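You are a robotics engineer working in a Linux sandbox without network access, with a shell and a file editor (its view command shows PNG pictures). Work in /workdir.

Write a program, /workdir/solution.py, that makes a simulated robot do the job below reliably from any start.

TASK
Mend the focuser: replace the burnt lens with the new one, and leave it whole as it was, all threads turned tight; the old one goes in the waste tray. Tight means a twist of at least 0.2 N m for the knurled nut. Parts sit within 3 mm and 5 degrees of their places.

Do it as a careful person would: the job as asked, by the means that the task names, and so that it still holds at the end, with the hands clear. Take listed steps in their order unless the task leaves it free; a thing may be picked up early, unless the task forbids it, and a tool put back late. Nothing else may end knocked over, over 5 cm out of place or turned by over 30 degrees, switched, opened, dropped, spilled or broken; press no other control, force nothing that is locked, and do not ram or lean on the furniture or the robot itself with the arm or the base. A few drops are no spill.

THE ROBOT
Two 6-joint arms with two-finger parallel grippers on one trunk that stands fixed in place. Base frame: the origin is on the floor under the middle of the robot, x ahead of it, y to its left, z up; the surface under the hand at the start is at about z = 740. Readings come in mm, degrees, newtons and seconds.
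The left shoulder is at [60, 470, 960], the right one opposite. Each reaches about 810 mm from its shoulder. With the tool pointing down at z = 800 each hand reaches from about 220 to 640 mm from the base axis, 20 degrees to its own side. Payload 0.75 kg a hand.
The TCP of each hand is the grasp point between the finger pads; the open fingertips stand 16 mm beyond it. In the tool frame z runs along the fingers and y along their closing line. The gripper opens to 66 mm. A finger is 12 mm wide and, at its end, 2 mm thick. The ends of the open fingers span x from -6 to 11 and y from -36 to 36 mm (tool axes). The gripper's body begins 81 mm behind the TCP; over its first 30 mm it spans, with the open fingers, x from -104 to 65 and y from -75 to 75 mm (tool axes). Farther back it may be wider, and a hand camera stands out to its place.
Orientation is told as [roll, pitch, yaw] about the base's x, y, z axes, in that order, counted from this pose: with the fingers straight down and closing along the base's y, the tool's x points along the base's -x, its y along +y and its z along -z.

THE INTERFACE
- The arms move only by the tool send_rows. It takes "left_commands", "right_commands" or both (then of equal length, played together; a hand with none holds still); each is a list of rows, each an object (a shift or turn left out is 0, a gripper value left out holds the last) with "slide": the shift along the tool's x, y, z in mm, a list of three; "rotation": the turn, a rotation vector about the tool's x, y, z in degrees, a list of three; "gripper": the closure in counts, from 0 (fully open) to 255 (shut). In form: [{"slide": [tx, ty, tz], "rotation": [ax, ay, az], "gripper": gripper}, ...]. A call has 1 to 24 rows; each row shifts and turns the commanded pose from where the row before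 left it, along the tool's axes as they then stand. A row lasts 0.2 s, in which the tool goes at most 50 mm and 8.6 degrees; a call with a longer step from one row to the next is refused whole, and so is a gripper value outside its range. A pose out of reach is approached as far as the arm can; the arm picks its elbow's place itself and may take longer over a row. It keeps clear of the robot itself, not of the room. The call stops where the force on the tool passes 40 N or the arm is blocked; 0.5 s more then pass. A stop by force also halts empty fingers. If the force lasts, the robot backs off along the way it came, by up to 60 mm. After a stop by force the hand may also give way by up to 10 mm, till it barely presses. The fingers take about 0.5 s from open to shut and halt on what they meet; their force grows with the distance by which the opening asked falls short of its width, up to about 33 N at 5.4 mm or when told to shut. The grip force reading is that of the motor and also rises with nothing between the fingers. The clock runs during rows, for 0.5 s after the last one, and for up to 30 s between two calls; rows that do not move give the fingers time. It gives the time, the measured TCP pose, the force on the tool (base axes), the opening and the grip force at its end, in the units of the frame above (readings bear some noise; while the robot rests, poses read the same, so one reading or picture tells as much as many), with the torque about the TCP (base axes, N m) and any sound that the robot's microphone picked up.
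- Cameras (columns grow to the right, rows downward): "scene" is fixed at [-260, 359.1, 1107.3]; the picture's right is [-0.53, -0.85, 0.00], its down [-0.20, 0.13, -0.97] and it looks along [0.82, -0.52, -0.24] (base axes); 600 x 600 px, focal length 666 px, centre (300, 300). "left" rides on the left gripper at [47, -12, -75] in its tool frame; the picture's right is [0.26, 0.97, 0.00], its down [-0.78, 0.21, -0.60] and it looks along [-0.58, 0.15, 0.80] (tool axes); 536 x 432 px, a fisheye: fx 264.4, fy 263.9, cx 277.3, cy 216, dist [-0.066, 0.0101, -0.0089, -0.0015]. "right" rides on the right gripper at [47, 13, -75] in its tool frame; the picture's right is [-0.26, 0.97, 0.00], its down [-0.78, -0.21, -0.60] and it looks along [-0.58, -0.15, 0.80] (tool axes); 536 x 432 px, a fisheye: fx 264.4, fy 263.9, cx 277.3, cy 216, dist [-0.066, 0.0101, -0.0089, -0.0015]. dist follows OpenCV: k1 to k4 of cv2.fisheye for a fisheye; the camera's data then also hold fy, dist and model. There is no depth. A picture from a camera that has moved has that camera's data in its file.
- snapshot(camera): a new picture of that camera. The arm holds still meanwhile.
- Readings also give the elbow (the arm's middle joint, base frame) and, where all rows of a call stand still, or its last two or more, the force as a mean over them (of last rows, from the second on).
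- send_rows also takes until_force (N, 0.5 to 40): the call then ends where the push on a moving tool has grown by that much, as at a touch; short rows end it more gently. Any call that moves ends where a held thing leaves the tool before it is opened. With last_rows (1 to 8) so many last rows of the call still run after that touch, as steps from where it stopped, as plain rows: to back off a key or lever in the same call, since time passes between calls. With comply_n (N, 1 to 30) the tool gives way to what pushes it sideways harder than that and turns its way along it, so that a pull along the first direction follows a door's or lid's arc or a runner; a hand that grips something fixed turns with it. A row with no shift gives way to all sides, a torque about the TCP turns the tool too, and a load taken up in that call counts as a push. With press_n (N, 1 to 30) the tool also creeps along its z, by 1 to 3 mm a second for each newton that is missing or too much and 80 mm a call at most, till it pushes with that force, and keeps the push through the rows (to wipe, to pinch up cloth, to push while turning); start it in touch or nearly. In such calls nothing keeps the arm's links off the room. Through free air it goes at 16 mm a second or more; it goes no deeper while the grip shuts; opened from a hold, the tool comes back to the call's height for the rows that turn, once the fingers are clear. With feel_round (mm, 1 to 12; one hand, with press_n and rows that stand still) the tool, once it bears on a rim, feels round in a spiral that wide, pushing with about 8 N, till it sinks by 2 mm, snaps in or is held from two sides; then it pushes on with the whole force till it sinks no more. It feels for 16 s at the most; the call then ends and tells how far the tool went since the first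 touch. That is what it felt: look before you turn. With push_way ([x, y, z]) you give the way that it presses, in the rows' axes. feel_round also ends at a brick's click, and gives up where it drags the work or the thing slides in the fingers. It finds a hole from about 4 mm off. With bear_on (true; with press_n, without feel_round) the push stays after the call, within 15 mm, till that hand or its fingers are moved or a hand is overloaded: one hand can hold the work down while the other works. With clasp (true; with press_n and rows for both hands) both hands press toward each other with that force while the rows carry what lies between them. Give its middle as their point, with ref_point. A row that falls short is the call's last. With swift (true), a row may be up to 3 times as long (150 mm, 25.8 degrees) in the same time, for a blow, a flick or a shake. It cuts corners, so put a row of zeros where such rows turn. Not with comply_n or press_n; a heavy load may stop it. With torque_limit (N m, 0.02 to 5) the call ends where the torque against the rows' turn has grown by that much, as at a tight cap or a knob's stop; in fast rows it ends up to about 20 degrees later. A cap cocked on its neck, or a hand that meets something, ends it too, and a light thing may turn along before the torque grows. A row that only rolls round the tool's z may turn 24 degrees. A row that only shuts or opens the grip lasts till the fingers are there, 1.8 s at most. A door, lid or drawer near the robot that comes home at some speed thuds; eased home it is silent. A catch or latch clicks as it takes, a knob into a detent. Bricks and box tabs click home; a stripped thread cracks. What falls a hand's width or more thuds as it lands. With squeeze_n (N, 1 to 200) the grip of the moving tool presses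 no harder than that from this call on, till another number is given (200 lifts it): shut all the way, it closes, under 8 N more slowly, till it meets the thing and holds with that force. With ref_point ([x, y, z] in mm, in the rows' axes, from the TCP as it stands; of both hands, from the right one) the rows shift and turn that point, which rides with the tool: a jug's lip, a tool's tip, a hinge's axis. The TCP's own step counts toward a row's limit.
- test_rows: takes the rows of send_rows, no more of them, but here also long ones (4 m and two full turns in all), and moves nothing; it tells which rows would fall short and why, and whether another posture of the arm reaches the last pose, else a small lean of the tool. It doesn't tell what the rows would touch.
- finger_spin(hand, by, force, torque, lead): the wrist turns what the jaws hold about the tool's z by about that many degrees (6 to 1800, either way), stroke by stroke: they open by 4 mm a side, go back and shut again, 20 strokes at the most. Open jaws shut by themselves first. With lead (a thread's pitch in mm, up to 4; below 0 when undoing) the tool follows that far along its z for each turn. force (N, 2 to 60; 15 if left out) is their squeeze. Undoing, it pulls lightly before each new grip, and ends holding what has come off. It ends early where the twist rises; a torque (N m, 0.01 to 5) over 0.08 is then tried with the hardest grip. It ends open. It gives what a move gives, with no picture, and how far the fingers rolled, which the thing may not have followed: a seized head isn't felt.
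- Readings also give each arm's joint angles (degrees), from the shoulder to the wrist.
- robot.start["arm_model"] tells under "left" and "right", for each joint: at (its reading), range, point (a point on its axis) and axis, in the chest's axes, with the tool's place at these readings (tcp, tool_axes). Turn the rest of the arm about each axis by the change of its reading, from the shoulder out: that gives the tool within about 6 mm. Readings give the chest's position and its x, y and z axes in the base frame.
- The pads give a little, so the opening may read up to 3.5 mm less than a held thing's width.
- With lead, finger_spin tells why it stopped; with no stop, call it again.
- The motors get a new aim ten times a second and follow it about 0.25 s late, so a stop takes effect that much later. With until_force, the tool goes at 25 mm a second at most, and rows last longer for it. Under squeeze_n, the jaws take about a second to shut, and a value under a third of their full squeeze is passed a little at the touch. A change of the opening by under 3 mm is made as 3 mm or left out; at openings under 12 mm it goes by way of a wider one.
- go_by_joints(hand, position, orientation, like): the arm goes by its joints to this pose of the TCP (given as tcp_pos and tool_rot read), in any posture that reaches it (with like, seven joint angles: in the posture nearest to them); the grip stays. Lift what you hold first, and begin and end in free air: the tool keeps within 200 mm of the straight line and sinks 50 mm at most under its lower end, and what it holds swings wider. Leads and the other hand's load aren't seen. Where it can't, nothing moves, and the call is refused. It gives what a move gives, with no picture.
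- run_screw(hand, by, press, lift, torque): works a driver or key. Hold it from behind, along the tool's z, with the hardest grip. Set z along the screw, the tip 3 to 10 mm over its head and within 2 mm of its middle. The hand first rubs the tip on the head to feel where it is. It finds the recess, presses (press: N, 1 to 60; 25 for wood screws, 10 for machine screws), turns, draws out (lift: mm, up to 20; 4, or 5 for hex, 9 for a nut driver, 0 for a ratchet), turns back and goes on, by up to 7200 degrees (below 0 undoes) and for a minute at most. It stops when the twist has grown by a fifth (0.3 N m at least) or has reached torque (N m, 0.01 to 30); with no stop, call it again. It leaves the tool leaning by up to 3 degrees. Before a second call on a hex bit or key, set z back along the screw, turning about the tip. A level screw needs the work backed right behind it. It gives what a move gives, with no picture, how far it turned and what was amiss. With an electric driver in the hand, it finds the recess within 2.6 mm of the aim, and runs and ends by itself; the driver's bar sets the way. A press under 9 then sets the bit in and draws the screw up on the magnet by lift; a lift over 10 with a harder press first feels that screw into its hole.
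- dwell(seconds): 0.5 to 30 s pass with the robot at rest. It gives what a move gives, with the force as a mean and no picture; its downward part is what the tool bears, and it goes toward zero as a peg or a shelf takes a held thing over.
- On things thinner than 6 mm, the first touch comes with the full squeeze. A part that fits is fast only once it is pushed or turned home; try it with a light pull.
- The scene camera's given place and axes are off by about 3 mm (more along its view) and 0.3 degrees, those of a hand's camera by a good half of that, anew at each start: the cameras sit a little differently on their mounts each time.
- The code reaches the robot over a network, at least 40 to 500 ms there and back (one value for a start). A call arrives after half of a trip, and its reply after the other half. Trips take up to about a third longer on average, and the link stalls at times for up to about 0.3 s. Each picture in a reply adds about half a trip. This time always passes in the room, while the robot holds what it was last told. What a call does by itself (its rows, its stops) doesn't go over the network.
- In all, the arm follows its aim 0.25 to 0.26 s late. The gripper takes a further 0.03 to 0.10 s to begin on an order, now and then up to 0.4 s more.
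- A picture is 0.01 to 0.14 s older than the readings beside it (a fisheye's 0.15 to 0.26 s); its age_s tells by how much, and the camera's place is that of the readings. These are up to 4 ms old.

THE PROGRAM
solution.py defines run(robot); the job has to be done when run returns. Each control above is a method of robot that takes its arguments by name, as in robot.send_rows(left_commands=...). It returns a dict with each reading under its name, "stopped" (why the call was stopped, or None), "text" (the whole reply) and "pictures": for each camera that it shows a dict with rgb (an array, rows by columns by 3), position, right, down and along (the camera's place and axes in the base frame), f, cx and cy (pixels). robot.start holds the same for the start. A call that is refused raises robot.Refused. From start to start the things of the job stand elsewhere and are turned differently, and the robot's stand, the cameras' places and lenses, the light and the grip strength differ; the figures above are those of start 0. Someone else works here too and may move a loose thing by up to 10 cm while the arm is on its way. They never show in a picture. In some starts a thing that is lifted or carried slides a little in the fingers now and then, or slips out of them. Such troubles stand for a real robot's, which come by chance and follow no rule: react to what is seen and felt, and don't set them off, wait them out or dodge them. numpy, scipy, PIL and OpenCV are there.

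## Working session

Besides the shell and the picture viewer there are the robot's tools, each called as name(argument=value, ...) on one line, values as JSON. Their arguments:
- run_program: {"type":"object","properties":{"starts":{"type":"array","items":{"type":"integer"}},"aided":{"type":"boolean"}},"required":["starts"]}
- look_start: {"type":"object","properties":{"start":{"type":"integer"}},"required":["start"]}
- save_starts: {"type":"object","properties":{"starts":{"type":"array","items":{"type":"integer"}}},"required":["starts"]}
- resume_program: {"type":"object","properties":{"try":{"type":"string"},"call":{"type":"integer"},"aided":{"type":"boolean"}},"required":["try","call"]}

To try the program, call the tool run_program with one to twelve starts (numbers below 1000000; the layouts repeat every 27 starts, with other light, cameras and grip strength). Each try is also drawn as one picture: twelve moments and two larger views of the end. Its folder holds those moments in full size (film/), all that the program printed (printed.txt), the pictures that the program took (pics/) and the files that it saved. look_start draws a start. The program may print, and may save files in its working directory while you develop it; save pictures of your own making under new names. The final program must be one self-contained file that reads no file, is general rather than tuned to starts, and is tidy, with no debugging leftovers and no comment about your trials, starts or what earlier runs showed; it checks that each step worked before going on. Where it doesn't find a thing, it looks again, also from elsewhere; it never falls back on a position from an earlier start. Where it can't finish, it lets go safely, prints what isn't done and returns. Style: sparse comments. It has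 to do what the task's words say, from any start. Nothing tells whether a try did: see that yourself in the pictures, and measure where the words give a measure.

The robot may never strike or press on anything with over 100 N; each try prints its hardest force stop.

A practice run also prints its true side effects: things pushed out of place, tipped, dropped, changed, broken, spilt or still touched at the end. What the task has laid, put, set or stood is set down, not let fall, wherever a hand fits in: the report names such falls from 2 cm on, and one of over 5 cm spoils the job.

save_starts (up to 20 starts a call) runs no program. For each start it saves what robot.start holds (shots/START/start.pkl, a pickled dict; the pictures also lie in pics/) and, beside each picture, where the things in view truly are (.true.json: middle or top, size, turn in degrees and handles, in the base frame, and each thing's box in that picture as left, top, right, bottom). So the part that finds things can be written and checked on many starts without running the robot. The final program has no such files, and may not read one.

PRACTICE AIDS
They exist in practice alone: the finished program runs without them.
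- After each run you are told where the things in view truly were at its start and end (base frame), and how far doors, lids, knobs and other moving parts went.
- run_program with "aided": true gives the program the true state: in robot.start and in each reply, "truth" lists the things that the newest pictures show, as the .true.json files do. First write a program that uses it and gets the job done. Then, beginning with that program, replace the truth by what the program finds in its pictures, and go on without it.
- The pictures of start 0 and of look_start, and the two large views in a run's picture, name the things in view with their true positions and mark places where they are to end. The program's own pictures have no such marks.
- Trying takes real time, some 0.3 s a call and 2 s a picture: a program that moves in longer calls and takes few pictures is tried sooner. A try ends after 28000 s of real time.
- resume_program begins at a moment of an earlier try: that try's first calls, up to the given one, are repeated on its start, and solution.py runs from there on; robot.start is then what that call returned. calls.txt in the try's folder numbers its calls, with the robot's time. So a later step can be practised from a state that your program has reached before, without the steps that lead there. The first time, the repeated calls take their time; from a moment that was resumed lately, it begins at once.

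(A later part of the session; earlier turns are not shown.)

View /workdir/tmp/a.png

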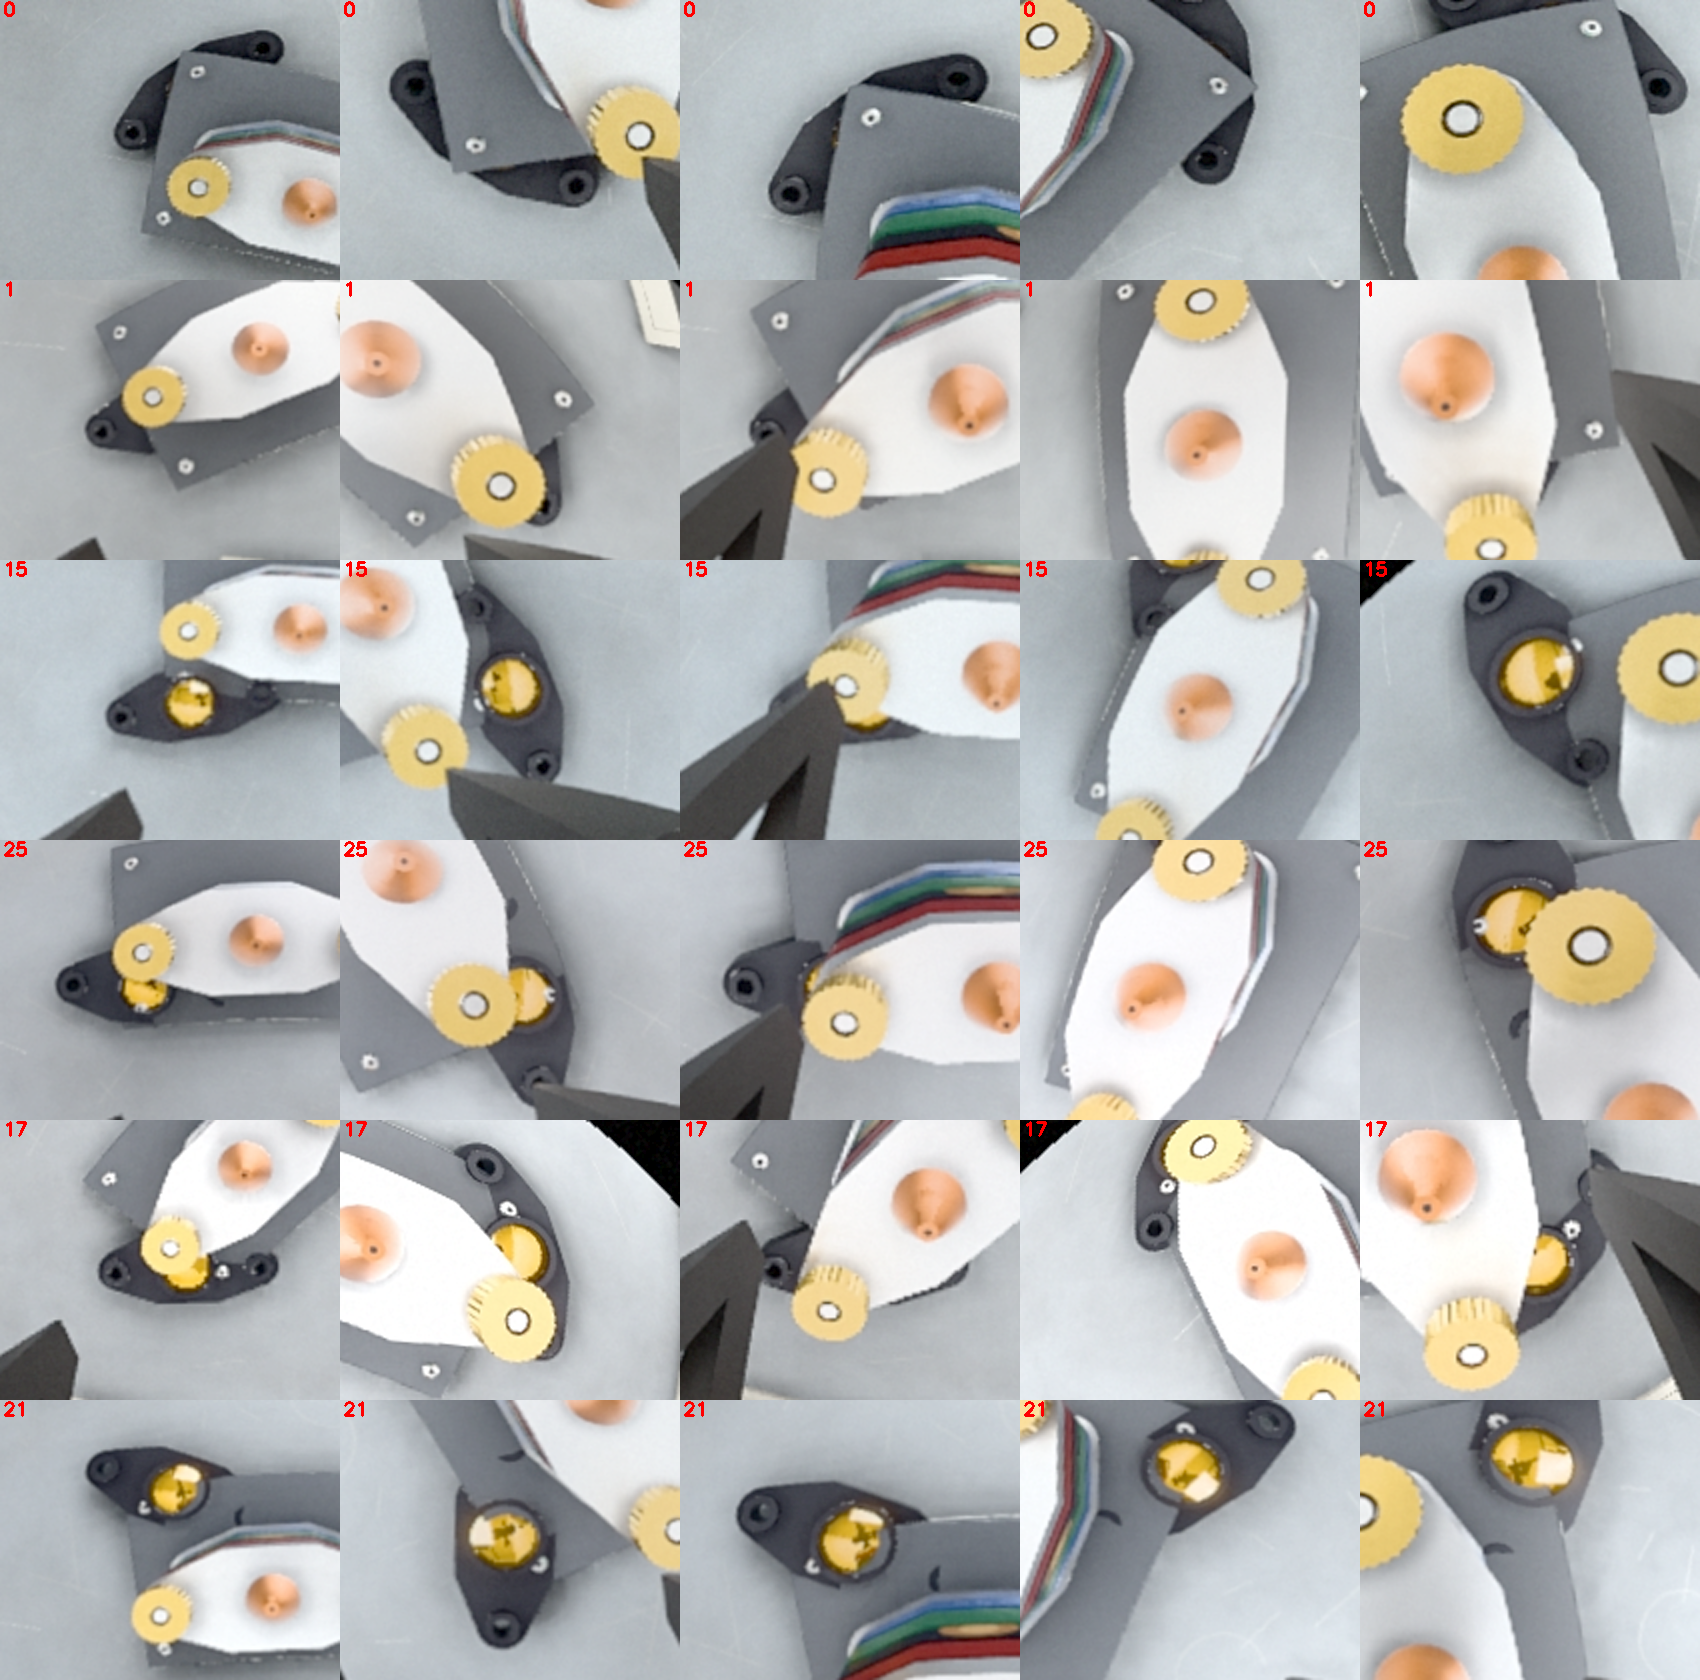

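```bash
cd /workdir; ls; ls dev tools runs | head -80; cat dev/vis.py
```

```text
dev
pics
runs
shots
solution.py
start0
tmp
tools
dev:
__pycache__
dbg.py
hand.py
job.py
kin.py
models.py
vis.py

runs:
002_start1
004_start4
005_start20
005_start4
006_start4
006_start7
007_start7
008_start7
009_start7
010_start7
011_start7
012_start7
013_start7
014_start0
014_start1
014_start15
014_start17
014_start21
014_start25

tools:
band.py
calls.py
crop.py
err.py
fing0.py
fing1.py
fits.py
flat.py
geo.py
j.py
m.py
mont.py
plot.py
reach.py
rect.py
sum.py
import cv2
import numpy as np
from scipy.spatial import ConvexHull
from scipy.spatial.transform import Rotation

def expm(v): return Rotation.from_rotvec(v).as_matrix()
def logm(R): return Rotation.from_matrix(R).as_rotvec()
def pose(p=(0,0,0),R=None):
    T=np.eye(4); T[:3,3]=p
    if R is not None: T[:3,:3]=R
    return T
def inv(T): return pose(-T[:3,:3].T@T[:3,3],T[:3,:3].T)
def app(T,P): return np.asarray(P,float)@T[:3,:3].T+T[:3,3]
def rz(a): return expm([0,0,np.radians(a)])
def unit(v): return v/np.maximum(np.linalg.norm(v,axis=-1,keepdims=True),1e-9)
def ortho(R):
    u,_,v=np.linalg.svd(R); return u@v

class View:
    def __init__(s,pic):
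        s.rgb=pic['rgb']; s.h,s.w=s.rgb.shape[:2]
        s.f=np.array([pic['f'],pic.get('fy',pic['f'])]); s.c=np.array([pic['cx'],pic['cy']])-0.5
        s.k=np.array(pic['dist']) if 'dist' in pic else None
        s.T=pose(pic['position'],ortho(np.array([pic['right'],pic['down'],pic['along']]).T))
        s.img=cv2.GaussianBlur(s.rgb.astype(np.float32),(0,0),0.7)
    def bend(s,t):
        q=t*t; return t*(1+q*(s.k[0]+q*(s.k[1]+q*(s.k[2]+q*s.k[3]))))
    def project(s,P):
        if s.k is None: return P[...,:2]/np.maximum(P[...,2:],1e-6)*s.f+s.c
        r=np.maximum(np.hypot(P[...,0],P[...,1]),1e-9)
        t=np.minimum(np.arctan2(r,P[...,2]),1.35)
        return P[...,:2]*(s.bend(t)/r)[...,None]*s.f+s.c
    def rays(s,uv):
        m=(np.asarray(uv,float)-s.c)/s.f
        if s.k is None: return unit(np.concatenate([m,np.ones_like(m[...,:1])],-1))
        r=np.maximum(np.linalg.norm(m,axis=-1),1e-9)
        g=np.linspace(0,1.35,400); t=np.interp(r,s.bend(g),g)
        return np.concatenate([m*(np.sin(t)/r)[...,None],np.cos(t)[...,None]],-1)
    def inside(s,uv,m=3):
        ok=(uv[...,0]>m)&(uv[...,0]<s.w-1-m)&(uv[...,1]>m)&(uv[...,1]<s.h-1-m)
        return ok if s.k is None else ok&(np.linalg.norm(uv-s.c,axis=-1)<264-m)
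    def sample(s,uv,img=None):
        uv=np.asarray(uv,np.float32); sh=uv.shape[:-1]
        uv=uv.reshape(sh[0],-1,2)
        return cv2.remap(s.img if img is None else img,uv,None,cv2.INTER_LINEAR,borderMode=cv2.BORDER_REPLICATE).reshape(sh+(-1,))

class Solid:
    """Convex solid between two rings of points; top and side have a colour each."""
    def __init__(s,lo,hi,top,side,step=3.0,weight=1.0,rims=(1,1),upright=True):
        s.top,s.side=np.array(top,float),np.array(side,float); s.weight=weight
        n=len(lo); nx=np.roll(np.arange(n),-1); mid=(lo.mean(0)+hi.mean(0))/2
        N=unit(np.cross(lo[nx]-lo+hi[nx]-hi,hi-lo+hi[nx]-lo[nx]))
        N*=np.sign(((lo-mid)*N).sum(1))[:,None]
        N=np.vstack([N,[0,0,-1],[0,0,1]])
        s.N=N; s.D=(np.vstack([lo,hi])@N.T).max(0)
        s.mid=mid; s.rad=np.linalg.norm(np.vstack([lo,hi])-mid,axis=1).max()
        E=[]
        for i in range(n):
            if rims[0]: E.append((lo[i],lo[nx[i]],i,n,True))
            if rims[1]: E.append((hi[i],hi[nx[i]],i,n+1,True))
            if upright: E.append((lo[i],hi[i],i,i-1 if i else n-1,False))
        P,T,F,S,L=[],[],[],[],[]
        for a,b,fa,fb,rim in E:
            l=np.linalg.norm(b-a); k=max(1,int(round(l/step)))
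            for u in (np.arange(k)+.5)/k:
                P.append(a+(b-a)*u);T.append((b-a)/max(l,1e-9));F.append((fa,fb));S.append(rim);L.append(l/k)
        s.P,s.Tn,s.F,s.rim,s.len=np.array(P).reshape(-1,3),np.array(T).reshape(-1,3),np.array(F,int).reshape(-1,2),np.array(S,bool),np.array(L)
    def edges(s,eye):
        front=(s.N@eye-s.D>0)[s.F]
        return np.flatnonzero((front[:,0]!=front[:,1])|(front[:,0]&front[:,1]&s.rim))
    def hit(s,eye,d):
        t=np.full(len(d),np.inf); face=np.zeros(len(d),int)
        m=s.mid-eye; along=d@m
        i=np.flatnonzero((m@m-along**2<s.rad**2)&(along>-s.rad))
        if len(i):
            den=d[i]@s.N.T; den[np.abs(den)<1e-9]=1e-9
            q=(s.D-s.N@eye)/den
            qin=np.where(den<0,q,-np.inf); f=qin.argmax(1); tin=qin.max(1)
            ok=(tin<np.where(den>0,q,np.inf).min(1))&(tin>0)
            t[i[ok]]=tin[ok]; face[i[ok]]=f[ok]
        return t,face

def ring(xy,z): return np.c_[xy,np.full(len(xy),float(z))]
def circle(r,x=0,y=0,n=24):
    a=(np.arange(n)+.5)*2*np.pi/n; r=r/np.cos(np.pi/n)
    return np.c_[x+r*np.cos(a),y+r*np.sin(a)]
def prism(xy,z0,z1,top,side,**kw): return Solid(ring(xy,z0),ring(xy,z1),top,side,**kw)
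def box(hx,hy): return np.array([[hx,hy],[-hx,hy],[-hx,-hy],[hx,-hy]],float)
def outline(r,fx,fy):
    c=np.array([46.,0]); v=np.array([fx,fy])-c
    a=np.arctan2(v[1],v[0])-np.arccos(r/np.linalg.norm(v))
    t=np.linspace(-a,a,11)
    half=np.vstack([[fx,-fy],c+r*1.005*np.c_[np.cos(t),np.sin(t)],[fx,fy]])
    return np.vstack([half,-half])

TABLE=np.array([178.,182,188])
def cast(scene,d):
    """scene: (solids, pose in the camera) pairs. Gives depth, colour and owner along each ray."""
    depth=np.full(len(d),np.inf); col=np.tile(TABLE,(len(d),1)); who=np.full(len(d),-1)
    for k,(solids,T) in enumerate(scene):
        eye=inv(T)[:3,3]; dl=d@T[:3,:3]
        for so in solids:
            t,f=so.hit(eye,dl); m=t<depth
            if m.any():
                depth[m]=t[m]; who[m]=k
                col[m]=np.where((f[m]==len(so.N)-1)[:,None],so.top,so.side)
    return depth,col,who

def edge_points(view,solids,T,others=(),blind=(),gap=2.0,contrast=28):
    eye=inv(T)[:3,3]
    idx=[so.edges(eye) for so in solids]
    P=np.vstack([so.P[i] for so,i in zip(solids,idx)]); Tn=np.vstack([so.Tn[i] for so,i in zip(solids,idx)])
    W=np.concatenate([so.weight*so.len[i] for so,i in zip(solids,idx)])
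    ids=np.concatenate([np.c_[np.full(len(i),k),i] for k,i in enumerate(idx)])
    Pc=app(T,P); uv=view.project(Pc); t=(view.project(app(T,P+.1*Tn))-uv)/.1
    W=np.minimum(W*np.linalg.norm(t,axis=1)/4,2); n=unit(t)[:,::-1]*[1,-1]
    r=np.linalg.norm(Pc,axis=1); scene=[(solids,T)]+list(others)
    k=np.flatnonzero(view.inside(uv,6)&(W>0.02))
    k=k[cast(scene,Pc[k]/r[k,None])[0]>r[k]-1.0]
    side=[view.rays(uv[k]+sg*gap*n[k]) for sg in (-1,1)]
    a,b=[cast(scene,d)[1] for d in side]
    ok=np.linalg.norm(b-a,axis=1)>contrast
    if blind:
        for sg in (-1,1):
            ok&=cast(blind,view.rays(uv[k]+sg*3*n[k]))[2]<0
    k=k[ok]
    return dict(P=P[k],uv=uv[k],n=n[k],w=W[k],a=a[ok],b=b[ok],ids=ids[k])

def find_edges(view,e,reach):
    s=np.arange(-reach-1.5,reach+1.51,.5)
    prof=view.sample(e['uv'][:,None]+s[None,:,None]*e['n'][:,None])
    dc=e['b']-e['a']; g=np.einsum('nsc,nc->ns',prof[:,4:]-prof[:,:-4],unit(dc)); s=s[2:-2]
    peak=(g[:,1:-1]>=g[:,:-2])&(g[:,1:-1]>g[:,2:])
    cap=.45*np.linalg.norm(dc,axis=1)[:,None]
    sc=np.where(peak,np.minimum(g[:,1:-1],cap)*np.exp(-.5*(s[1:-1]/reach)**2)+.05*g[:,1:-1],-1)
    i=sc.argmax(1)+1; r=np.arange(len(i)); g0,g1,g2=g[r,i-1],g[r,i],g[r,i+1]
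    off=s[i]+.25*(g0-g2)/np.minimum(g0-2*g1+g2,-1e-6)
    good=(sc.max(1)>0)&(g1>np.maximum(7,.2*cap[:,0]))
    return np.where(good,off,0),good*np.clip(g1/35,0,1)

def nudge(T,x): return T@pose(x[:3],expm(x[3:6]))
def fit(view,solids,T,others=(),blind=(),prior=None,reaches=(8,5,3,2.5,2.5)):
    """Edge fit of a pose in the camera. prior: (pose, six sigmas in the object's axes)."""
    for reach in reaches:
        e=edge_points(view,solids,T,others,blind)
        if len(e['P'])<8: return T,0.,None
        off,q=find_edges(view,e,reach)
        target=(e['uv']*e['n']).sum(1)+off
        pol=np.clip((e['b']-e['a']).sum(1)/150,-1,1); bias=0.
        res=lambda T:(view.project(app(T,e['P']))*e['n']).sum(1)-target
        for it in range(4):
            r0=res(T); J=np.array([(res(nudge(T,np.eye(6)[j]*1e-3))-r0)/1e-3 for j in range(6)]+[pol]).T
            r=r0+bias*pol
            c=max(.5,reach/(2+it*1.5)); w=e['w']*q/(1+(r/c)**2)**2
            H=(J.T*w)@J; b=(J.T*w)@r
            H[6,6]+=1/.3**2; b[6]+=bias/.3**2
            D=inv(prior[0])@T if prior else np.eye(4); sg=np.array(prior[1] if prior else [100]*3+[1]*3,float)
            H[:6,:6]+=np.diag(1/sg**2); b[:6]+=np.r_[D[:3,3],logm(D[:3,:3])]/sg**2
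            x=-np.linalg.solve(H,b); T=nudge(T,x); bias+=x[6]
    r=res(T)+bias*pol
    e.update(r=r,q=q,target=target,pol=pol,bias=bias,cov=np.linalg.inv(H)[:6,:6],wr=w)
    return T,float((e['w']*(q>0)*(np.abs(r)<1)).sum()/e['w'].sum()),e

def shift_search(view,solids,T,others=(),blind=(),span=40,top=1):
    """Turns the line of sight so that the model's edges meet those of the picture."""
    e=edge_points(view,solids,T,others,blind)
    if len(e['P'])<8: return [T]
    k=slice(None,None,max(1,len(e['P'])//250))
    img=cv2.GaussianBlur(view.img,(0,0),1.5)
    g=np.arange(-span,span+1,2.); S=np.stack(np.meshgrid(g,g),-1).reshape(-1,2)
    uv=e['uv'][k][:,None]+S; n=e['n'][k][:,None]*2.5; dc=(e['b']-e['a'])[k]
    d=np.einsum('nsc,nc->ns',view.sample(uv+n,img)-view.sample(uv-n,img),unit(dc))
    sc=(np.clip(d/(.5*np.linalg.norm(dc,axis=1)[:,None]),-.5,1)*e['w'][k][:,None]).sum(0)
    c=e['uv'].mean(0); out=[]
    for _ in range(top):
        best=S[sc.argmax()]; sc[np.linalg.norm(S-best,axis=1)<8]=-np.inf
        out.append(pose(R=expm(np.cross(view.rays(c),view.rays(c+best))))@T)
    return out

def draw(view,es,scale=2,crop=None):
    im=cv2.resize(view.rgb[:,:,::-1],None,fx=scale,fy=scale,interpolation=cv2.INTER_CUBIC)
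    im=(255*(im/255.)**.8).astype(np.uint8)
    for e in es:
        if e is None: continue
        for i,uv in enumerate(e['uv']):
            good='r' in e and e['q'][i]>0 and abs(e['r'][i])<1
            cv2.circle(im,tuple(int(round(((v+.5)*scale-.5)*16)) for v in uv),16,(0,200,0) if good else (255,0,255),-1,cv2.LINE_AA,4)
    if crop: im=im[int(crop[1]*scale):int(crop[3]*scale),int(crop[0]*scale):int(crop[2]*scale)]
    return im
```

```bash
cd /workdir; cat dev/models.py; cat dev/hand.py
```

```text
from vis import *
MR=ortho(np.array([[-.256,-.7757,-.5769],[.9667,-.2055,-.1526],[0,-.5968,.8024]]))
def mount(s):
    if s=='right': return pose([47.2,12.6,-76],MR)
    return pose([47.2,-12.6,-76],np.diag([1,-1,1])@MR@np.diag([-1,1,1]))
DARK=(50,50,50)
def fingers(w):
    out=[]
    for sg in (-1,1):
        f=lambda q:np.array([[x,sg*(w/2+y)] for x,y in q])
        tip=ring(f([(7.75,0),(-1.76,0),(-1.76,3),(7.75,3)]),15.85)
        mid=ring(f([(15.34,3.5),(-14.5,3.5),(-14.5,17.4),(15.34,17.4)]),-20)
        out.append(Solid(mid,tip,DARK,DARK))
        out.append(Solid(ring(f([(28,7.5),(-33,7.5),(-33,30),(28,30)]),-72),mid,DARK,DARK))
        out.append(prism(f([(28,6),(10,6),(10,28),(28,28)]),-72,-33,DARK,DARK))
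    return out
def finger_edges(w):
    A0,A,B,C,D=np.array([[7.75,0,15.85],[7.75,3,15.85],[-1.76,0,15.85],[-21.63,5.46,-40],[15.34,17.37,-20]])
    P,T=[],[]
    for sg in (-1,1):
        for a,b,us in ((A0,B,np.linspace(.2,.8,8)),(B,C,np.linspace(.04,.9,20)),(D,A,np.linspace(.35,.94,14))):
            P.append((a+(b-a)*us[:,None]+[0,w/2,0])*[1,sg,1]); T.append(np.tile((b-a)*[sg,1,sg],(len(us),1)))
    return np.vstack(P),unit(np.vstack(T))
def fit_mount(view,side,w,M):
    P,T=finger_edges(w); M0=mount(side)
    for reach in (14,8,4,3):
        uv=view.project(app(inv(M),P)); n=unit(view.project(app(inv(M),P+.1*T))-uv)[:,::-1]*[-1,1]
        off,q=find_edges(view,dict(uv=uv,n=n,a=np.full((len(P),3),40.),b=np.full((len(P),3),170.)),reach)
        target=(uv*n).sum(1)+off
        res=lambda d:(view.project(app(inv(M),P-d))*n).sum(1)-target
        for it in range(4):
            r=res(np.zeros(3)); J=np.array([(res(d*.01)-r)/.01 for d in np.eye(3)]).T
            wt=q/(1+(r/(reach/(2+2*it)))**2)**2
            M=pose(-np.linalg.solve((J.T*wt)@J+np.eye(3)*.05,(J.T*wt)@r+.05*(M[:3,3]-M0[:3,3])))@M
    return M,float(np.mean((q>0)&(np.abs(res(np.zeros(3)))<.6)))

COL=dict(base=((100,103,115),(70,73,85)),ped=((200,200,205),(150,150,155)),blue=((70,120,210),(90,115,180)),green=((40,150,90),(40,95,65)),burnt=((65,65,78),(40,40,48)),lens=((65,65,78),(40,40,48)),red=((200,50,45),(125,40,40)),white=((238,236,238),(165,167,175)),gold=((235,195,105),(190,160,85)),copper=((220,130,80),(220,135,90)),steel=((235,235,235),(200,200,200)))
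def disc(r,x,y,z,col,n=12,**kw): return prism(circle(r,x,y,n),z-.05,z+.02,col,col,rims=(0,1),upright=False,**kw)
OUT=outline(13,20,24.1)
def nut_model(x=0,z=0,hole=True):
    S=[prism(circle(12.3,x),z+5,z+14,*COL['gold'],rims=(1,1))]
    if hole: S.append(disc(3.9,x,0,z+14,(90,75,50)))
    return S
GLASS=dict(green=(70,70,20),burnt=(125,85,45),lens=(215,175,60),red=(170,200,215))
def plate_model(kind,z=0,weight=1,details=True):
    th=18 if kind=='green' else 12
    S=[prism(OUT,z,z+th,*COL[kind],weight=weight)]
    if not details: return S
    if kind=='white': S.append(Solid(ring(circle(11.3),z+12),ring(circle(3.4),z+31),*COL['copper'],weight=weight*.5))
    else: S.append(disc(15.6,0,0,z+th+4,GLASS[kind],24,weight=weight*.3))
    return S
SEAT=dict(blue=18,green=34,burnt=56,lens=56,red=72,white=88)
POST=113.5
def stand_model(stack,nuts):
    S=[prism(box(85,60),0,13,*COL['base'],step=5,weight=.15)]
    for x in (-1,1):
        for y in (-1,1): S.append(prism(circle(3.8,x*72.1,y*47.1,12),13,14.3,*COL['steel'],upright=False,weight=3))
    for kind in stack: S+=plate_model(kind,SEAT[kind],kind==stack[-1],kind==stack[-1])
    for x in (-1,1):
        if x in nuts: S+=nut_model(46*x,100+nuts[x],False)
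        else: S.append(prism(circle(3.9,46*x,0,12),SEAT[stack[-1]]+12,POST,*COL['steel'],weight=0))
    return S
from models import *
from dbg import *  #dbg
TOP=740.
DOWN=np.diag([-1.,1,-1]); JOINTS=[0,1,3,4,5,6]
SLACK=np.array([.3,2.4,.9,.3,.45,.3])
REST=np.array([0,.8,0,0,0,0])
TIP=15.85
def from_rpy(rpy): return Rotation.from_euler('xyz',rpy,degrees=True).as_matrix()@DOWN
def yaw_of(R): return np.degrees(np.arctan2(R[1,0],R[0,0]))
def tool_yaw(T): return yaw_of(T[:3,:3]@DOWN)
def wrap(a,period=360): return (a+period/2)%period-period/2
def angle(R): return np.degrees(np.linalg.norm(logm(R)))
def tool_at(p,yaw): return pose(p,rz(yaw)@DOWN)
def raised(T,z): return pose([0,0,z])@T
def level(T): return pose(T[:3,3],expm(np.cross(T[:3,2],[0,0,1]))@T[:3,:3])
def jaw(w): return dict(gripper=float(np.clip(255*(1-w/66),0,255)))
class Trouble(Exception): pass

class Hand:
    def __init__(s,robot,side):
        s.robot,s.side=robot,side
        m=robot.start['arm_model'][side]; chest=np.array(robot.start['chest position'])
        s.at=np.array(m['at'])[JOINTS]; s.pts=np.array(m['point'])[JOINTS]+[0,0,chest[2]]; s.axes=unit(np.array(m['axis'])[JOINTS])
        s.home=pose(np.array(m['tcp'])+[0,0,chest[2]],ortho(np.array(m['tool_axes']).T))
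        s.shoulder=s.pts[1]; s.spin=np.sign(s.axes[5]@s.home[:3,2])
        s.dp,s.dR=np.zeros(3),np.eye(3); s.lag=np.zeros(6); s.mount=mount(side)
        s.read(robot.start)
    def fk(s,q,jac=False):
        T=np.eye(4);P,A=[],[]
        for pt,ax,R in zip(s.pts,s.axes,expm(s.axes*np.radians(q-s.at)[:,None])):
            P.append(app(T,pt));A.append(T[:3,:3]@ax);T=T@pose(pt-R@pt,R)
        T=T@s.home
        if not jac: return T
        return T,np.radians(np.vstack([np.cross(A,T[:3,3]-np.array(P)).T,np.array(A).T]))
    def ik(s,T,q):
        q=np.array(q,float)
        for _ in range(40):
            F,J=s.fk(q,True)
            dq=np.linalg.lstsq(J,np.r_[T[:3,3]-F[:3,3],logm(T[:3,:3]@F[:3,:3].T)],rcond=None)[0]
            q+=dq*min(1,15/max(np.abs(dq).max(),1e-9))
            if np.abs(dq).max()<1e-3: return q
    def read(s,d):
        s.raw=pose(d[s.side+'_tcp_pos'],from_rpy(d[s.side+'_tool_rot']))
        q=np.array(d[s.side+'_joint angles'])[JOINTS]; fine=s.ik(s.raw,q)
        s.q=fine if fine is not None and np.abs(fine-q).max()<1 else q
        s.width=d[s.side+'_width']; s.force=np.array(d[s.side+'_wrist_force']); s.torque=np.array(d[s.side+'_wrist_torque'])
        return d
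    def true(s,T): return pose(T[:3,3]+s.dp,s.dR@T[:3,:3])
    def untrue(s,T): return pose(T[:3,3]-s.dp,s.dR.T@T[:3,:3])
    @property
    def pose(s): return s.true(s.raw)
    def send(s,rows,**kw):
        d=s.read(s.robot.send_rows(**{s.side+'_commands':rows},**kw))
        log_rows(s,d,rows,kw)  #dbg
        if d['stopped']: s.lag=REST.copy()
        return d
    def play(s,aims,still=1,free=True,**kw):
        """Sends joint aims as rows."""
        prev=s.fk(s.q+s.lag); rows=[]; q0=s.q
        for a in aims:
            T=s.fk(a); D=inv(prev)@T; prev=T
            k=int(max(1,np.ceil(np.linalg.norm(D[:3,3])/45),np.ceil(angle(D[:3,:3])/8)))
            rv=logm(D[:3,:3])/k
            for i in range(k): rows.append(dict(slide=(expm(rv*i).T@D[:3,3]/k).tolist(),rotation=np.degrees(rv).tolist()))
        rows+=[{}]*still
        for i in range(0,len(rows),24):
            d=s.send(rows[i:i+24],**kw)
            if d['stopped']: return d
        s.lag=aims[-1]-s.q
        if free:
            s.lag=np.clip(s.lag,-SLACK/2,SLACK/2)
            if (s.q-q0)[1]*np.sign(s.lag[1])>.25 and abs(s.lag[1])>SLACK[1]/8: s.lag[1]=np.sign(s.lag[1])*SLACK[1]/2
        return d
    def path(s,T,step=25,turn=None):
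        A=s.raw; B=s.untrue(T); rv=logm(rz(-(turn or 0))@B[:3,:3]@A[:3,:3].T)
        n=int(max(1,np.ceil(np.linalg.norm(B[:3,3]-A[:3,3])/step),np.ceil(max(np.degrees(np.linalg.norm(rv)),abs(turn or 0))/7)))
        qs=[s.q]
        for u in np.arange(1,n+1)/n:
            q=s.ik(pose(A[:3,3]+(B[:3,3]-A[:3,3])*u,rz((turn or 0)*u)@expm(rv*u)@A[:3,:3]),qs[-1])
            if q is None or abs(q[5])>max(172,abs(qs[-1][5])) or q[2]<min(18,qs[-1][2]): return None
            qs.append(q)
        return qs
    def move(s,T,step=25,**kw):
        t=wrap(yaw_of(T[:3,:3]@s.pose[:3,:3].T))
        qs=s.path(T,step,t) or s.path(T,step,t-360*np.sign(t))
        if qs is None: raise Trouble('a place is out of reach')
        lag=s.lag.copy(); aims=[]
        for a,b in zip(qs,qs[1:]):
            lag=np.clip(lag+(b-a)*SLACK/.15,-SLACK/2,SLACK/2); aims.append(b+lag)
        return s.play(aims,**kw)
    def error(s,T):
        return T[:3,3]-s.pose[:3,3],np.degrees(logm(T[:3,:3]@s.pose[:3,:3].T))
    def settle(s,T,side=.5,up=2,turn=.6,tries=6):
        for i in range(tries+1):
            dp,dr=s.error(T)
            if np.hypot(*dp[:2])<side and abs(dp[2])<up and np.abs(dr).max()<turn: return True
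            if i==tries: return False
            J=s.fk(s.q,True)[1]; W=np.r_[1/side,1/side,1/up,np.full(3,np.degrees(1)/turn)]
            e=np.r_[dp,s.dR.T@np.radians(dr)]*W; Jw=J*W[:,None]
            cost=np.array([2,2,2,1,1,1.])
            dq=np.linalg.solve(Jw.T@Jw+np.diag(cost**2),Jw.T@e)
            for j in (1,2):
                if dq[j]*s.lag[j]<0 and abs(dq[j])<.15: cost[j]=100
            dq=np.linalg.solve(Jw.T@Jw+np.diag(cost**2),Jw.T@e)
            want=np.clip(s.lag+dq*SLACK/.1,-SLACK/2,SLACK/2)
            s.play([s.q+dq+s.lag+(want-s.lag)*.8])
    def lower(s,T,step=3.,short=2.5):
        """Feels down the vertical through T in small steps. Tells whether it met something above T."""
        z=s.pose[2,3]; q=s.ik(s.untrue(raised(T,z-T[2,3])),s.q); trim=s.lag.copy()
        while z>T[2,3]+.01:
            z=max(z-step,T[2,3]); A=raised(T,z-T[2,3]); goal=s.ik(s.untrue(A),q)
            if goal is None: raise Trouble('a place is out of reach')
            trim=np.where(np.abs(goal-q)*SLACK>.1,np.sign(goal-q)*np.maximum(SLACK/2,trim*np.sign(goal-q)),trim); q=goal
            d=s.play([q+trim],free=False); dp,dr=s.error(A)
            print('    lower',round(z-T[2,3],1),dp,dr,s.force)  #dbg
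            if d['stopped'] or dp[2]<-short: return True
            if dp[2]>0: z-=dp[2]; trim+=np.linalg.solve(s.fk(q,True)[1],[0,0,dp[2],0,0,0]); q=s.ik(s.untrue(raised(T,z-T[2,3])),q)
            trim+=.5*np.linalg.solve(s.fk(q,True)[1],np.r_[dp[:2],0,np.radians(dr)])
        s.lag=np.clip(s.lag,-SLACK/2,SLACK/2)
        return False
    def relax(s):
        """Takes the push off without lifting."""
        s.play([s.q+np.clip(s.lag,-SLACK/4,SLACK/4)],still=0)
    def roll_angle(s): return s.q[5]*s.spin
    def roll(s,to,first=(),last=(),rate=23.5,**kw):
        deg=to-s.roll_angle(); n=int(max(1,np.ceil(abs(deg)/rate)))
        aim=s.q+s.lag; aim[5]+=deg*s.spin
        d=s.send(list(first)+[dict(rotation=[0,0,deg/n])]*n+list(last),**kw)
        if not d['stopped']: s.lag=np.clip(aim-s.q,-SLACK/2,SLACK/2)
        return d
    def grip(s,width):
        s.send([jaw(width)]); return s.width
    def look(s,tag=''):
        pic=s.robot.snapshot(camera=s.side)['pictures'][s.side]; v=View(pic)
        v.T=s.pose@s.mount; v.raw=s.raw; v.blind=[(fingers(s.width),inv(s.mount))]
        log_look(s,v,pic,tag)  #dbg
        return v
```

```bash
cd /workdir; cat dev/job.py; cat dev/dbg.py; cat solution.py
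```

```text
from hand import *
from scipy.optimize import least_squares
FLAT=[30,30,3,.008,.008,.5]
def locate(v,solids,W,sig,span=0,others=(),top=1,name=''):
    """Fits a thing in a view, beginning at the pose W. Gives its pose and the share of its edges found."""
    C=inv(v.T); T0=C@W; others=[(S,C@P) for S,P in others]
    starts=shift_search(v,solids,T0,others,v.blind,span,top) if span else [T0]
    if span: starts=[pose(T[:3,3],T0[:3,:3]) if sig[3]<.03 else T for T in starts]
    T,score,e=max((fit(v,solids,T,others,v.blind,(T0,sig),(10,6,4,3,2.5) if span>15 else (6,4,3,2.5)) for T in starts),key=lambda r:r[1])
    log_fit(v,name,v.T@T,score,e); W1=v.T@T; print('  see',getattr(v,'n',-1),name,round(score,2),W1[:3,3],round(yaw_of(W1),1),'tilt',np.degrees(W1[:2,2]),'moved',W1[:3,3]-W[:3,3])  #dbg
    return v.T@T,score

class Job:
    def __init__(s,robot):
        s.robot=robot; s.right,s.left=Hand(robot,'right'),Hand(robot,'left')
        s.stack=['blue','green','burnt','red','white']; s.nuts={-1:0,1:0}; s.loose={}
    def stand_solids(s): return stand_model(s.stack,s.nuts)
    def travel(s,h,T,high=TOP+175):
        here=h.pose
        if np.linalg.norm(T[:2,3]-here[:2,3])>25:
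            if here[2,3]<high-10: h.move(raised(here,high-here[2,3]),still=0)
            if T[2,3]<high-10: h.move(raised(T,high-T[2,3]),step=40,still=0)
        h.move(T,still=2)
    def best_yaw(s,h,p,yaw,period=180):
        ahead=np.degrees(np.arctan2(*(p-h.shoulder)[1::-1]))
        return ahead+wrap(yaw-ahead,period)
    def calibrate(s):
        h=s.right; S=s.stand_solids(); seen=[]
        out=unit((s.stand[:3,3]-h.shoulder)*[1,1,0]); ahead=np.degrees(np.arctan2(out[1],out[0]))
        for turn,back,z in ((0,20,260),(-115,40,185),(0,60,175),(115,40,185)):
            p=s.stand[:3,3]-back*out; p[2]=TOP+z
            s.travel(h,s.within(h,tool_at(p,ahead+turn)@pose([-30,0,0]))); v=h.look()
            if not seen:
                h.mount,q=fit_mount(v,h.side,h.width,h.mount); v.T=h.pose@h.mount; v.blind=[(fingers(h.width),inv(h.mount))]
            W,score=locate(v,S,s.stand,[30,30,30,.2,.2,.2],40,name='stand')
            seen.append((h.raw,inv(v.T)@W)); s.stand=W
        def model(x):
            pivot=pose([0,0,TIP]); M=pivot@pose(R=expm([x[3],x[4],0]))@inv(pivot)@h.mount
            return [pose(raw[:3,3]+[0,0,x[5]],expm(x[:3])@raw[:3,:3])@M@T for raw,T in seen],M,pose(x[6:9],expm([x[9],x[10],0])@rz(x[11]))
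        def residual(x,firm):
            Ws,M,W=model(x); D=[pose([0,0,-60])@inv(W)@V@pose([0,0,60]) for V in Ws]
            return np.concatenate([np.r_[d[:3,3]/.7,logm(d[:3,:3])/.003] for d in D]+[x[3:5]/.005,x[:3]/.05,x[5:6]/3,firm*np.r_[x[8]-TOP,x[9:11]*300]])
        for firm in (0,10):
            r=least_squares(residual,np.r_[np.zeros(6),s.stand[:3,3],0,0,yaw_of(s.stand)],x_scale=[.01]*5+[1]*4+[.01,.01,1],args=(firm,)); x=r.x
            print('calibrated',np.degrees(x[:5]),x[5:9],np.degrees(x[9:11]),x[11],round(r.cost,1))  #dbg
            if np.hypot(*x[9:11])>.03: break
        h.dR,h.dp=expm(x[:3]),np.array([0,0,x[5]]); _,h.mount,s.stand=model(x)
    def within(s,h,T,most=594):
        """Draws a pose toward the shoulder until the arm reaches it."""
        d=app(T,[0,0,-200])-h.shoulder; r=np.hypot(*d[:2]); limit=np.sqrt(most**2-d[2]**2)
        return pose(np.r_[d[:2]/r*min(0,limit-r),0])@T
    def see_stand(s,v,span=12,sig=(4,4,.7,.004,.004,.05)):
        W,score=locate(v,s.stand_solids(),level(s.stand),sig,span,name='stand')
        if score<.35: raise Trouble('the stand is lost from sight')
        s.stand=W; return score
    def see_nut(s,h,x):
        v=h.look(); s.see_stand(v)
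        N,score=locate(v,nut_model(hole=s.nuts[x]>2),s.stand@pose([46*x,0,100+s.nuts[x]]),[.4,.4,1.5,1e-4,1e-4,1e-4],name='nut')
        s.nuts[x]=float(np.clip((inv(s.stand)@N)[2,3]-100,0,9))
        return N
    def take_nut(s,h,x):
        N=s.see_nut(h,x)
        G=tool_at(app(N,[0,0,max(5,8.5-s.nuts[x])+TIP]),tool_yaw(h.pose)); h.settle(G,side=.45,up=2,turn=.7)
        e=h.error(G); w=h.grip(0)
        print('take',*e,w,'rise',round(s.nuts[x],1),truth('nut'),truth('stand'))  #dbg
    def undo_nut(s,x):
        h=s.right; p=app(s.stand,[46*x,0,140])
        s.travel(h,tool_at(p+[0,0,20],s.best_yaw(h,p,90,360))); h.roll(160,first=[jaw(36)],last=[{}])
        s.see_stand(h.look(),span=20)
        h.move(tool_at(app(s.stand,[46*x,0,110+TIP]),tool_yaw(h.pose)))
        for stroke in range(8):
            if stroke: h.grip(34); h.roll(160,last=[{},{}],torque_limit=.15)
            s.take_nut(h,x); h.roll(-160); s.nuts[x]=min(7.6,s.nuts[x]+1.1)
        h.move(raised(h.pose,25),step=8); del s.nuts[x]
    def in_hand(s,h,v,solids,guess,name):
        W,score=locate(v,solids,h.pose@guess,[4,4,3,.05,.05,.1],10,name=name)
        print('  in hand',(inv(h.pose)@W)[:3,3],np.degrees(logm(guess[:3,:3].T@(inv(h.pose)@W)[:3,:3])))  #dbg
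        return inv(h.pose)@W
    def set_down(s,h,held,W,opening):
        G=W@inv(held); s.travel(h,raised(G,25)); h.move(raised(G,6),step=6); h.lower(raised(G,-10))
        print('down',h.error(G),h.force,h.lag)  #dbg
        W=h.pose@held; h.relax(); h.grip(opening); h.move(raised(h.pose,40)); return W
    def take_plate(s,h):
        kind,z=STACK[s.plates-1]; c=app(s.stand,[0,0,z]); y=s.best_yaw(h,c,yaw_of(s.stand))
        h.grip(66); s.travel(h,tool_at(app(s.stand,[0,0,190]),y)@pose([-30,0,0])); s.see_stand(h.look(),span=25)
        h.move(tool_at(app(s.stand,[0,0,145]),y)); s.see_stand(h.look())
        y=s.best_yaw(h,c,yaw_of(s.stand)); G=tool_at(app(s.stand,[0,0,z+3+TIP]),y)@pose([-3,0,0])
        h.move(G,step=12); s.see_stand(h.look()); y=s.best_yaw(h,c,yaw_of(s.stand)); G=tool_at(app(s.stand,[0,0,z+3+TIP]),y)@pose([-3,0,0]); h.settle(G,up=1.5)
        print('plate',h.error(G),h.grip(0)); held=inv(h.pose)@s.stand@pose([0,0,z]); s.plates-=1
        P=h.pose
        for dz in np.arange(15,135-z,15):
            h.move(raised(P,dz),step=5,still=0); print('  lift',h.pose[:3,3]-P[:3,3],h.force,truth('stand'))
        return kind,held

    def pick(s,h,name):
        S=plate_model(name); W=s.loose[name]; h.grip(66)
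        def grasp(W): return tool_at(app(W,[0,0,3+TIP]),s.best_yaw(h,W[:3,3],yaw_of(W)))@pose([-3,0,0])
        s.travel(h,raised(grasp(W),80)@pose([-15,0,0])); W,sc=locate(h.look(),S,W,[30,30,4,.01,.01,.3],30,name=name)
        h.move(raised(grasp(W),28),still=2); W,sc=locate(h.look(),S,level(W),[5,5,2,.01,.01,.1],10,name=name)
        h.move(grasp(W),step=8); h.settle(grasp(W),side=1,turn=1); print(h.error(grasp(W)),h.grip(0))
        held=inv(h.pose)@W; h.move(raised(h.pose,30)); return held
import pickle,numpy as np,os,time
np.set_printoptions(precision=2,suppress=True,linewidth=200)
LOG=[]; LAST={}
def extra(d):
    return [l for l in d['text'].split('\n') if not l.startswith(('left_','right_','chest','clock','stops so')) and 'allow' not in l]
def log_rows(h,d,rows,kw):
    LOG.append(('rows',h.side,{k:v for k,v in d.items() if k!='pictures'},kw,rows)); LAST['d']=d
    if extra(d): print('   !',ncalls(),extra(d))
def log_look(h,v,pic,tag):
    v.n=len([l for l in LOG if l[0]=='look']); v.tag=tag
    LOG.append(('look',h.side,tag,pic,dict(raw=h.raw,dp=h.dp,dR=h.dR,mount=h.mount,width=h.width,n=v.n,truth=LAST.get('d',{}).get('truth'))))
def log_fit(v,name,W,score,e):
    LOG.append(('fit',getattr(v,'n',-1),name,W,score,e))
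def ncalls(): return LAST.get('base',0)+len([l for l in LOG if l[0] in('rows','look','call')])
def truth(name): return [(t['centre'],t['yaw'],t['tilt']) for t in LAST.get('d',{}).get('truth',[]) if name in t['name'] and 'centre' in t]
def save(job,name):
    hs=[job.right,job.left]; r=job.robot; job.robot=None
    for h in hs: h.robot=None
    pickle.dump((job,ncalls()),open('ck_'+name+'.pkl','wb')); print('SAVED',name,'call',ncalls(),'clock',LAST.get('d',{}).get('clock'))
    job.robot=r
    for h in hs: h.robot=r
def load(run,name,robot):
    job,LAST['base']=pickle.load(open('/workdir/runs/%s/ck_%s.pkl'%(run,name),'rb'))
    job.robot=job.right.robot=job.left.robot=robot
    return job
def dump(): pickle.dump(LOG,open('log.pkl','wb'))
import sys;sys.path.insert(0,'/workdir/dev')
from job import *
def run(robot):
  try:
    j=Job(robot); h=j.right
    T={t['name']:t for t in robot.start['truth']}
    c=T['service stand']['centre']; j.stand=pose([c[0],c[1],740],rz(T['service stand']['yaw']))
    j.left.move(tool_at([300,350,1030],0))
    j.calibrate(); print(truth('stand'),truth('lens'))
    y=j.best_yaw(h,j.stand[:3,3],yaw_of(j.stand)); F=pose(R=rz(180*round(wrap(y-yaw_of(j.stand))/180))@DOWN)
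    G=lambda z:j.stand@pose([0,0,z])@F@pose([-3,0,0])
    j.travel(h,G(145)); j.stand,sc=locate(h.look(),j.stand_solids(),j.stand,[5,5,3,.02,.02,.05],15,name='stand')
    h.move(G(88+TIP),step=8); h.settle(G(88+TIP),side=1,up=3,turn=1); h.grip(0); P=h.pose
    L=pose(P[:3,3],rz(y)@DOWN)
    for z in (5,10,15,20,25,30,35,40):
        h.move(raised(P if z<20 else L,z)@pose([0,0,0]),step=5,free=False); print(z,h.pose[:3,3]-P[:3,3],h.force,h.torque,h.lag,h.width,truth('stand'),truth('lens')[:1])
    h.look()
    out=unit((j.stand[:3,3]-np.array(T['lens']['centre']))*[1,1,0])
    for u in (25,50,75):
        h.move(pose(out*u)@raised(L,40),step=8,free=False); print(u,h.pose[:3,3]-P[:3,3],h.force,h.torque,h.width,truth('stand'),truth('lens')[:1])
    h.look()
    for z in (30,20,10,5,0,-5,-10):
        h.move(pose(out*u)@raised(L,z),step=4,free=False); print(z,h.pose[:3,3]-P[:3,3],h.force,h.lag,truth('stand'),truth('lens')[:1])
        if h.force[2]>8: break
    h.relax(); h.grip(66); h.move(raised(h.pose,70),still=2); h.look()
  finally: dump()
```

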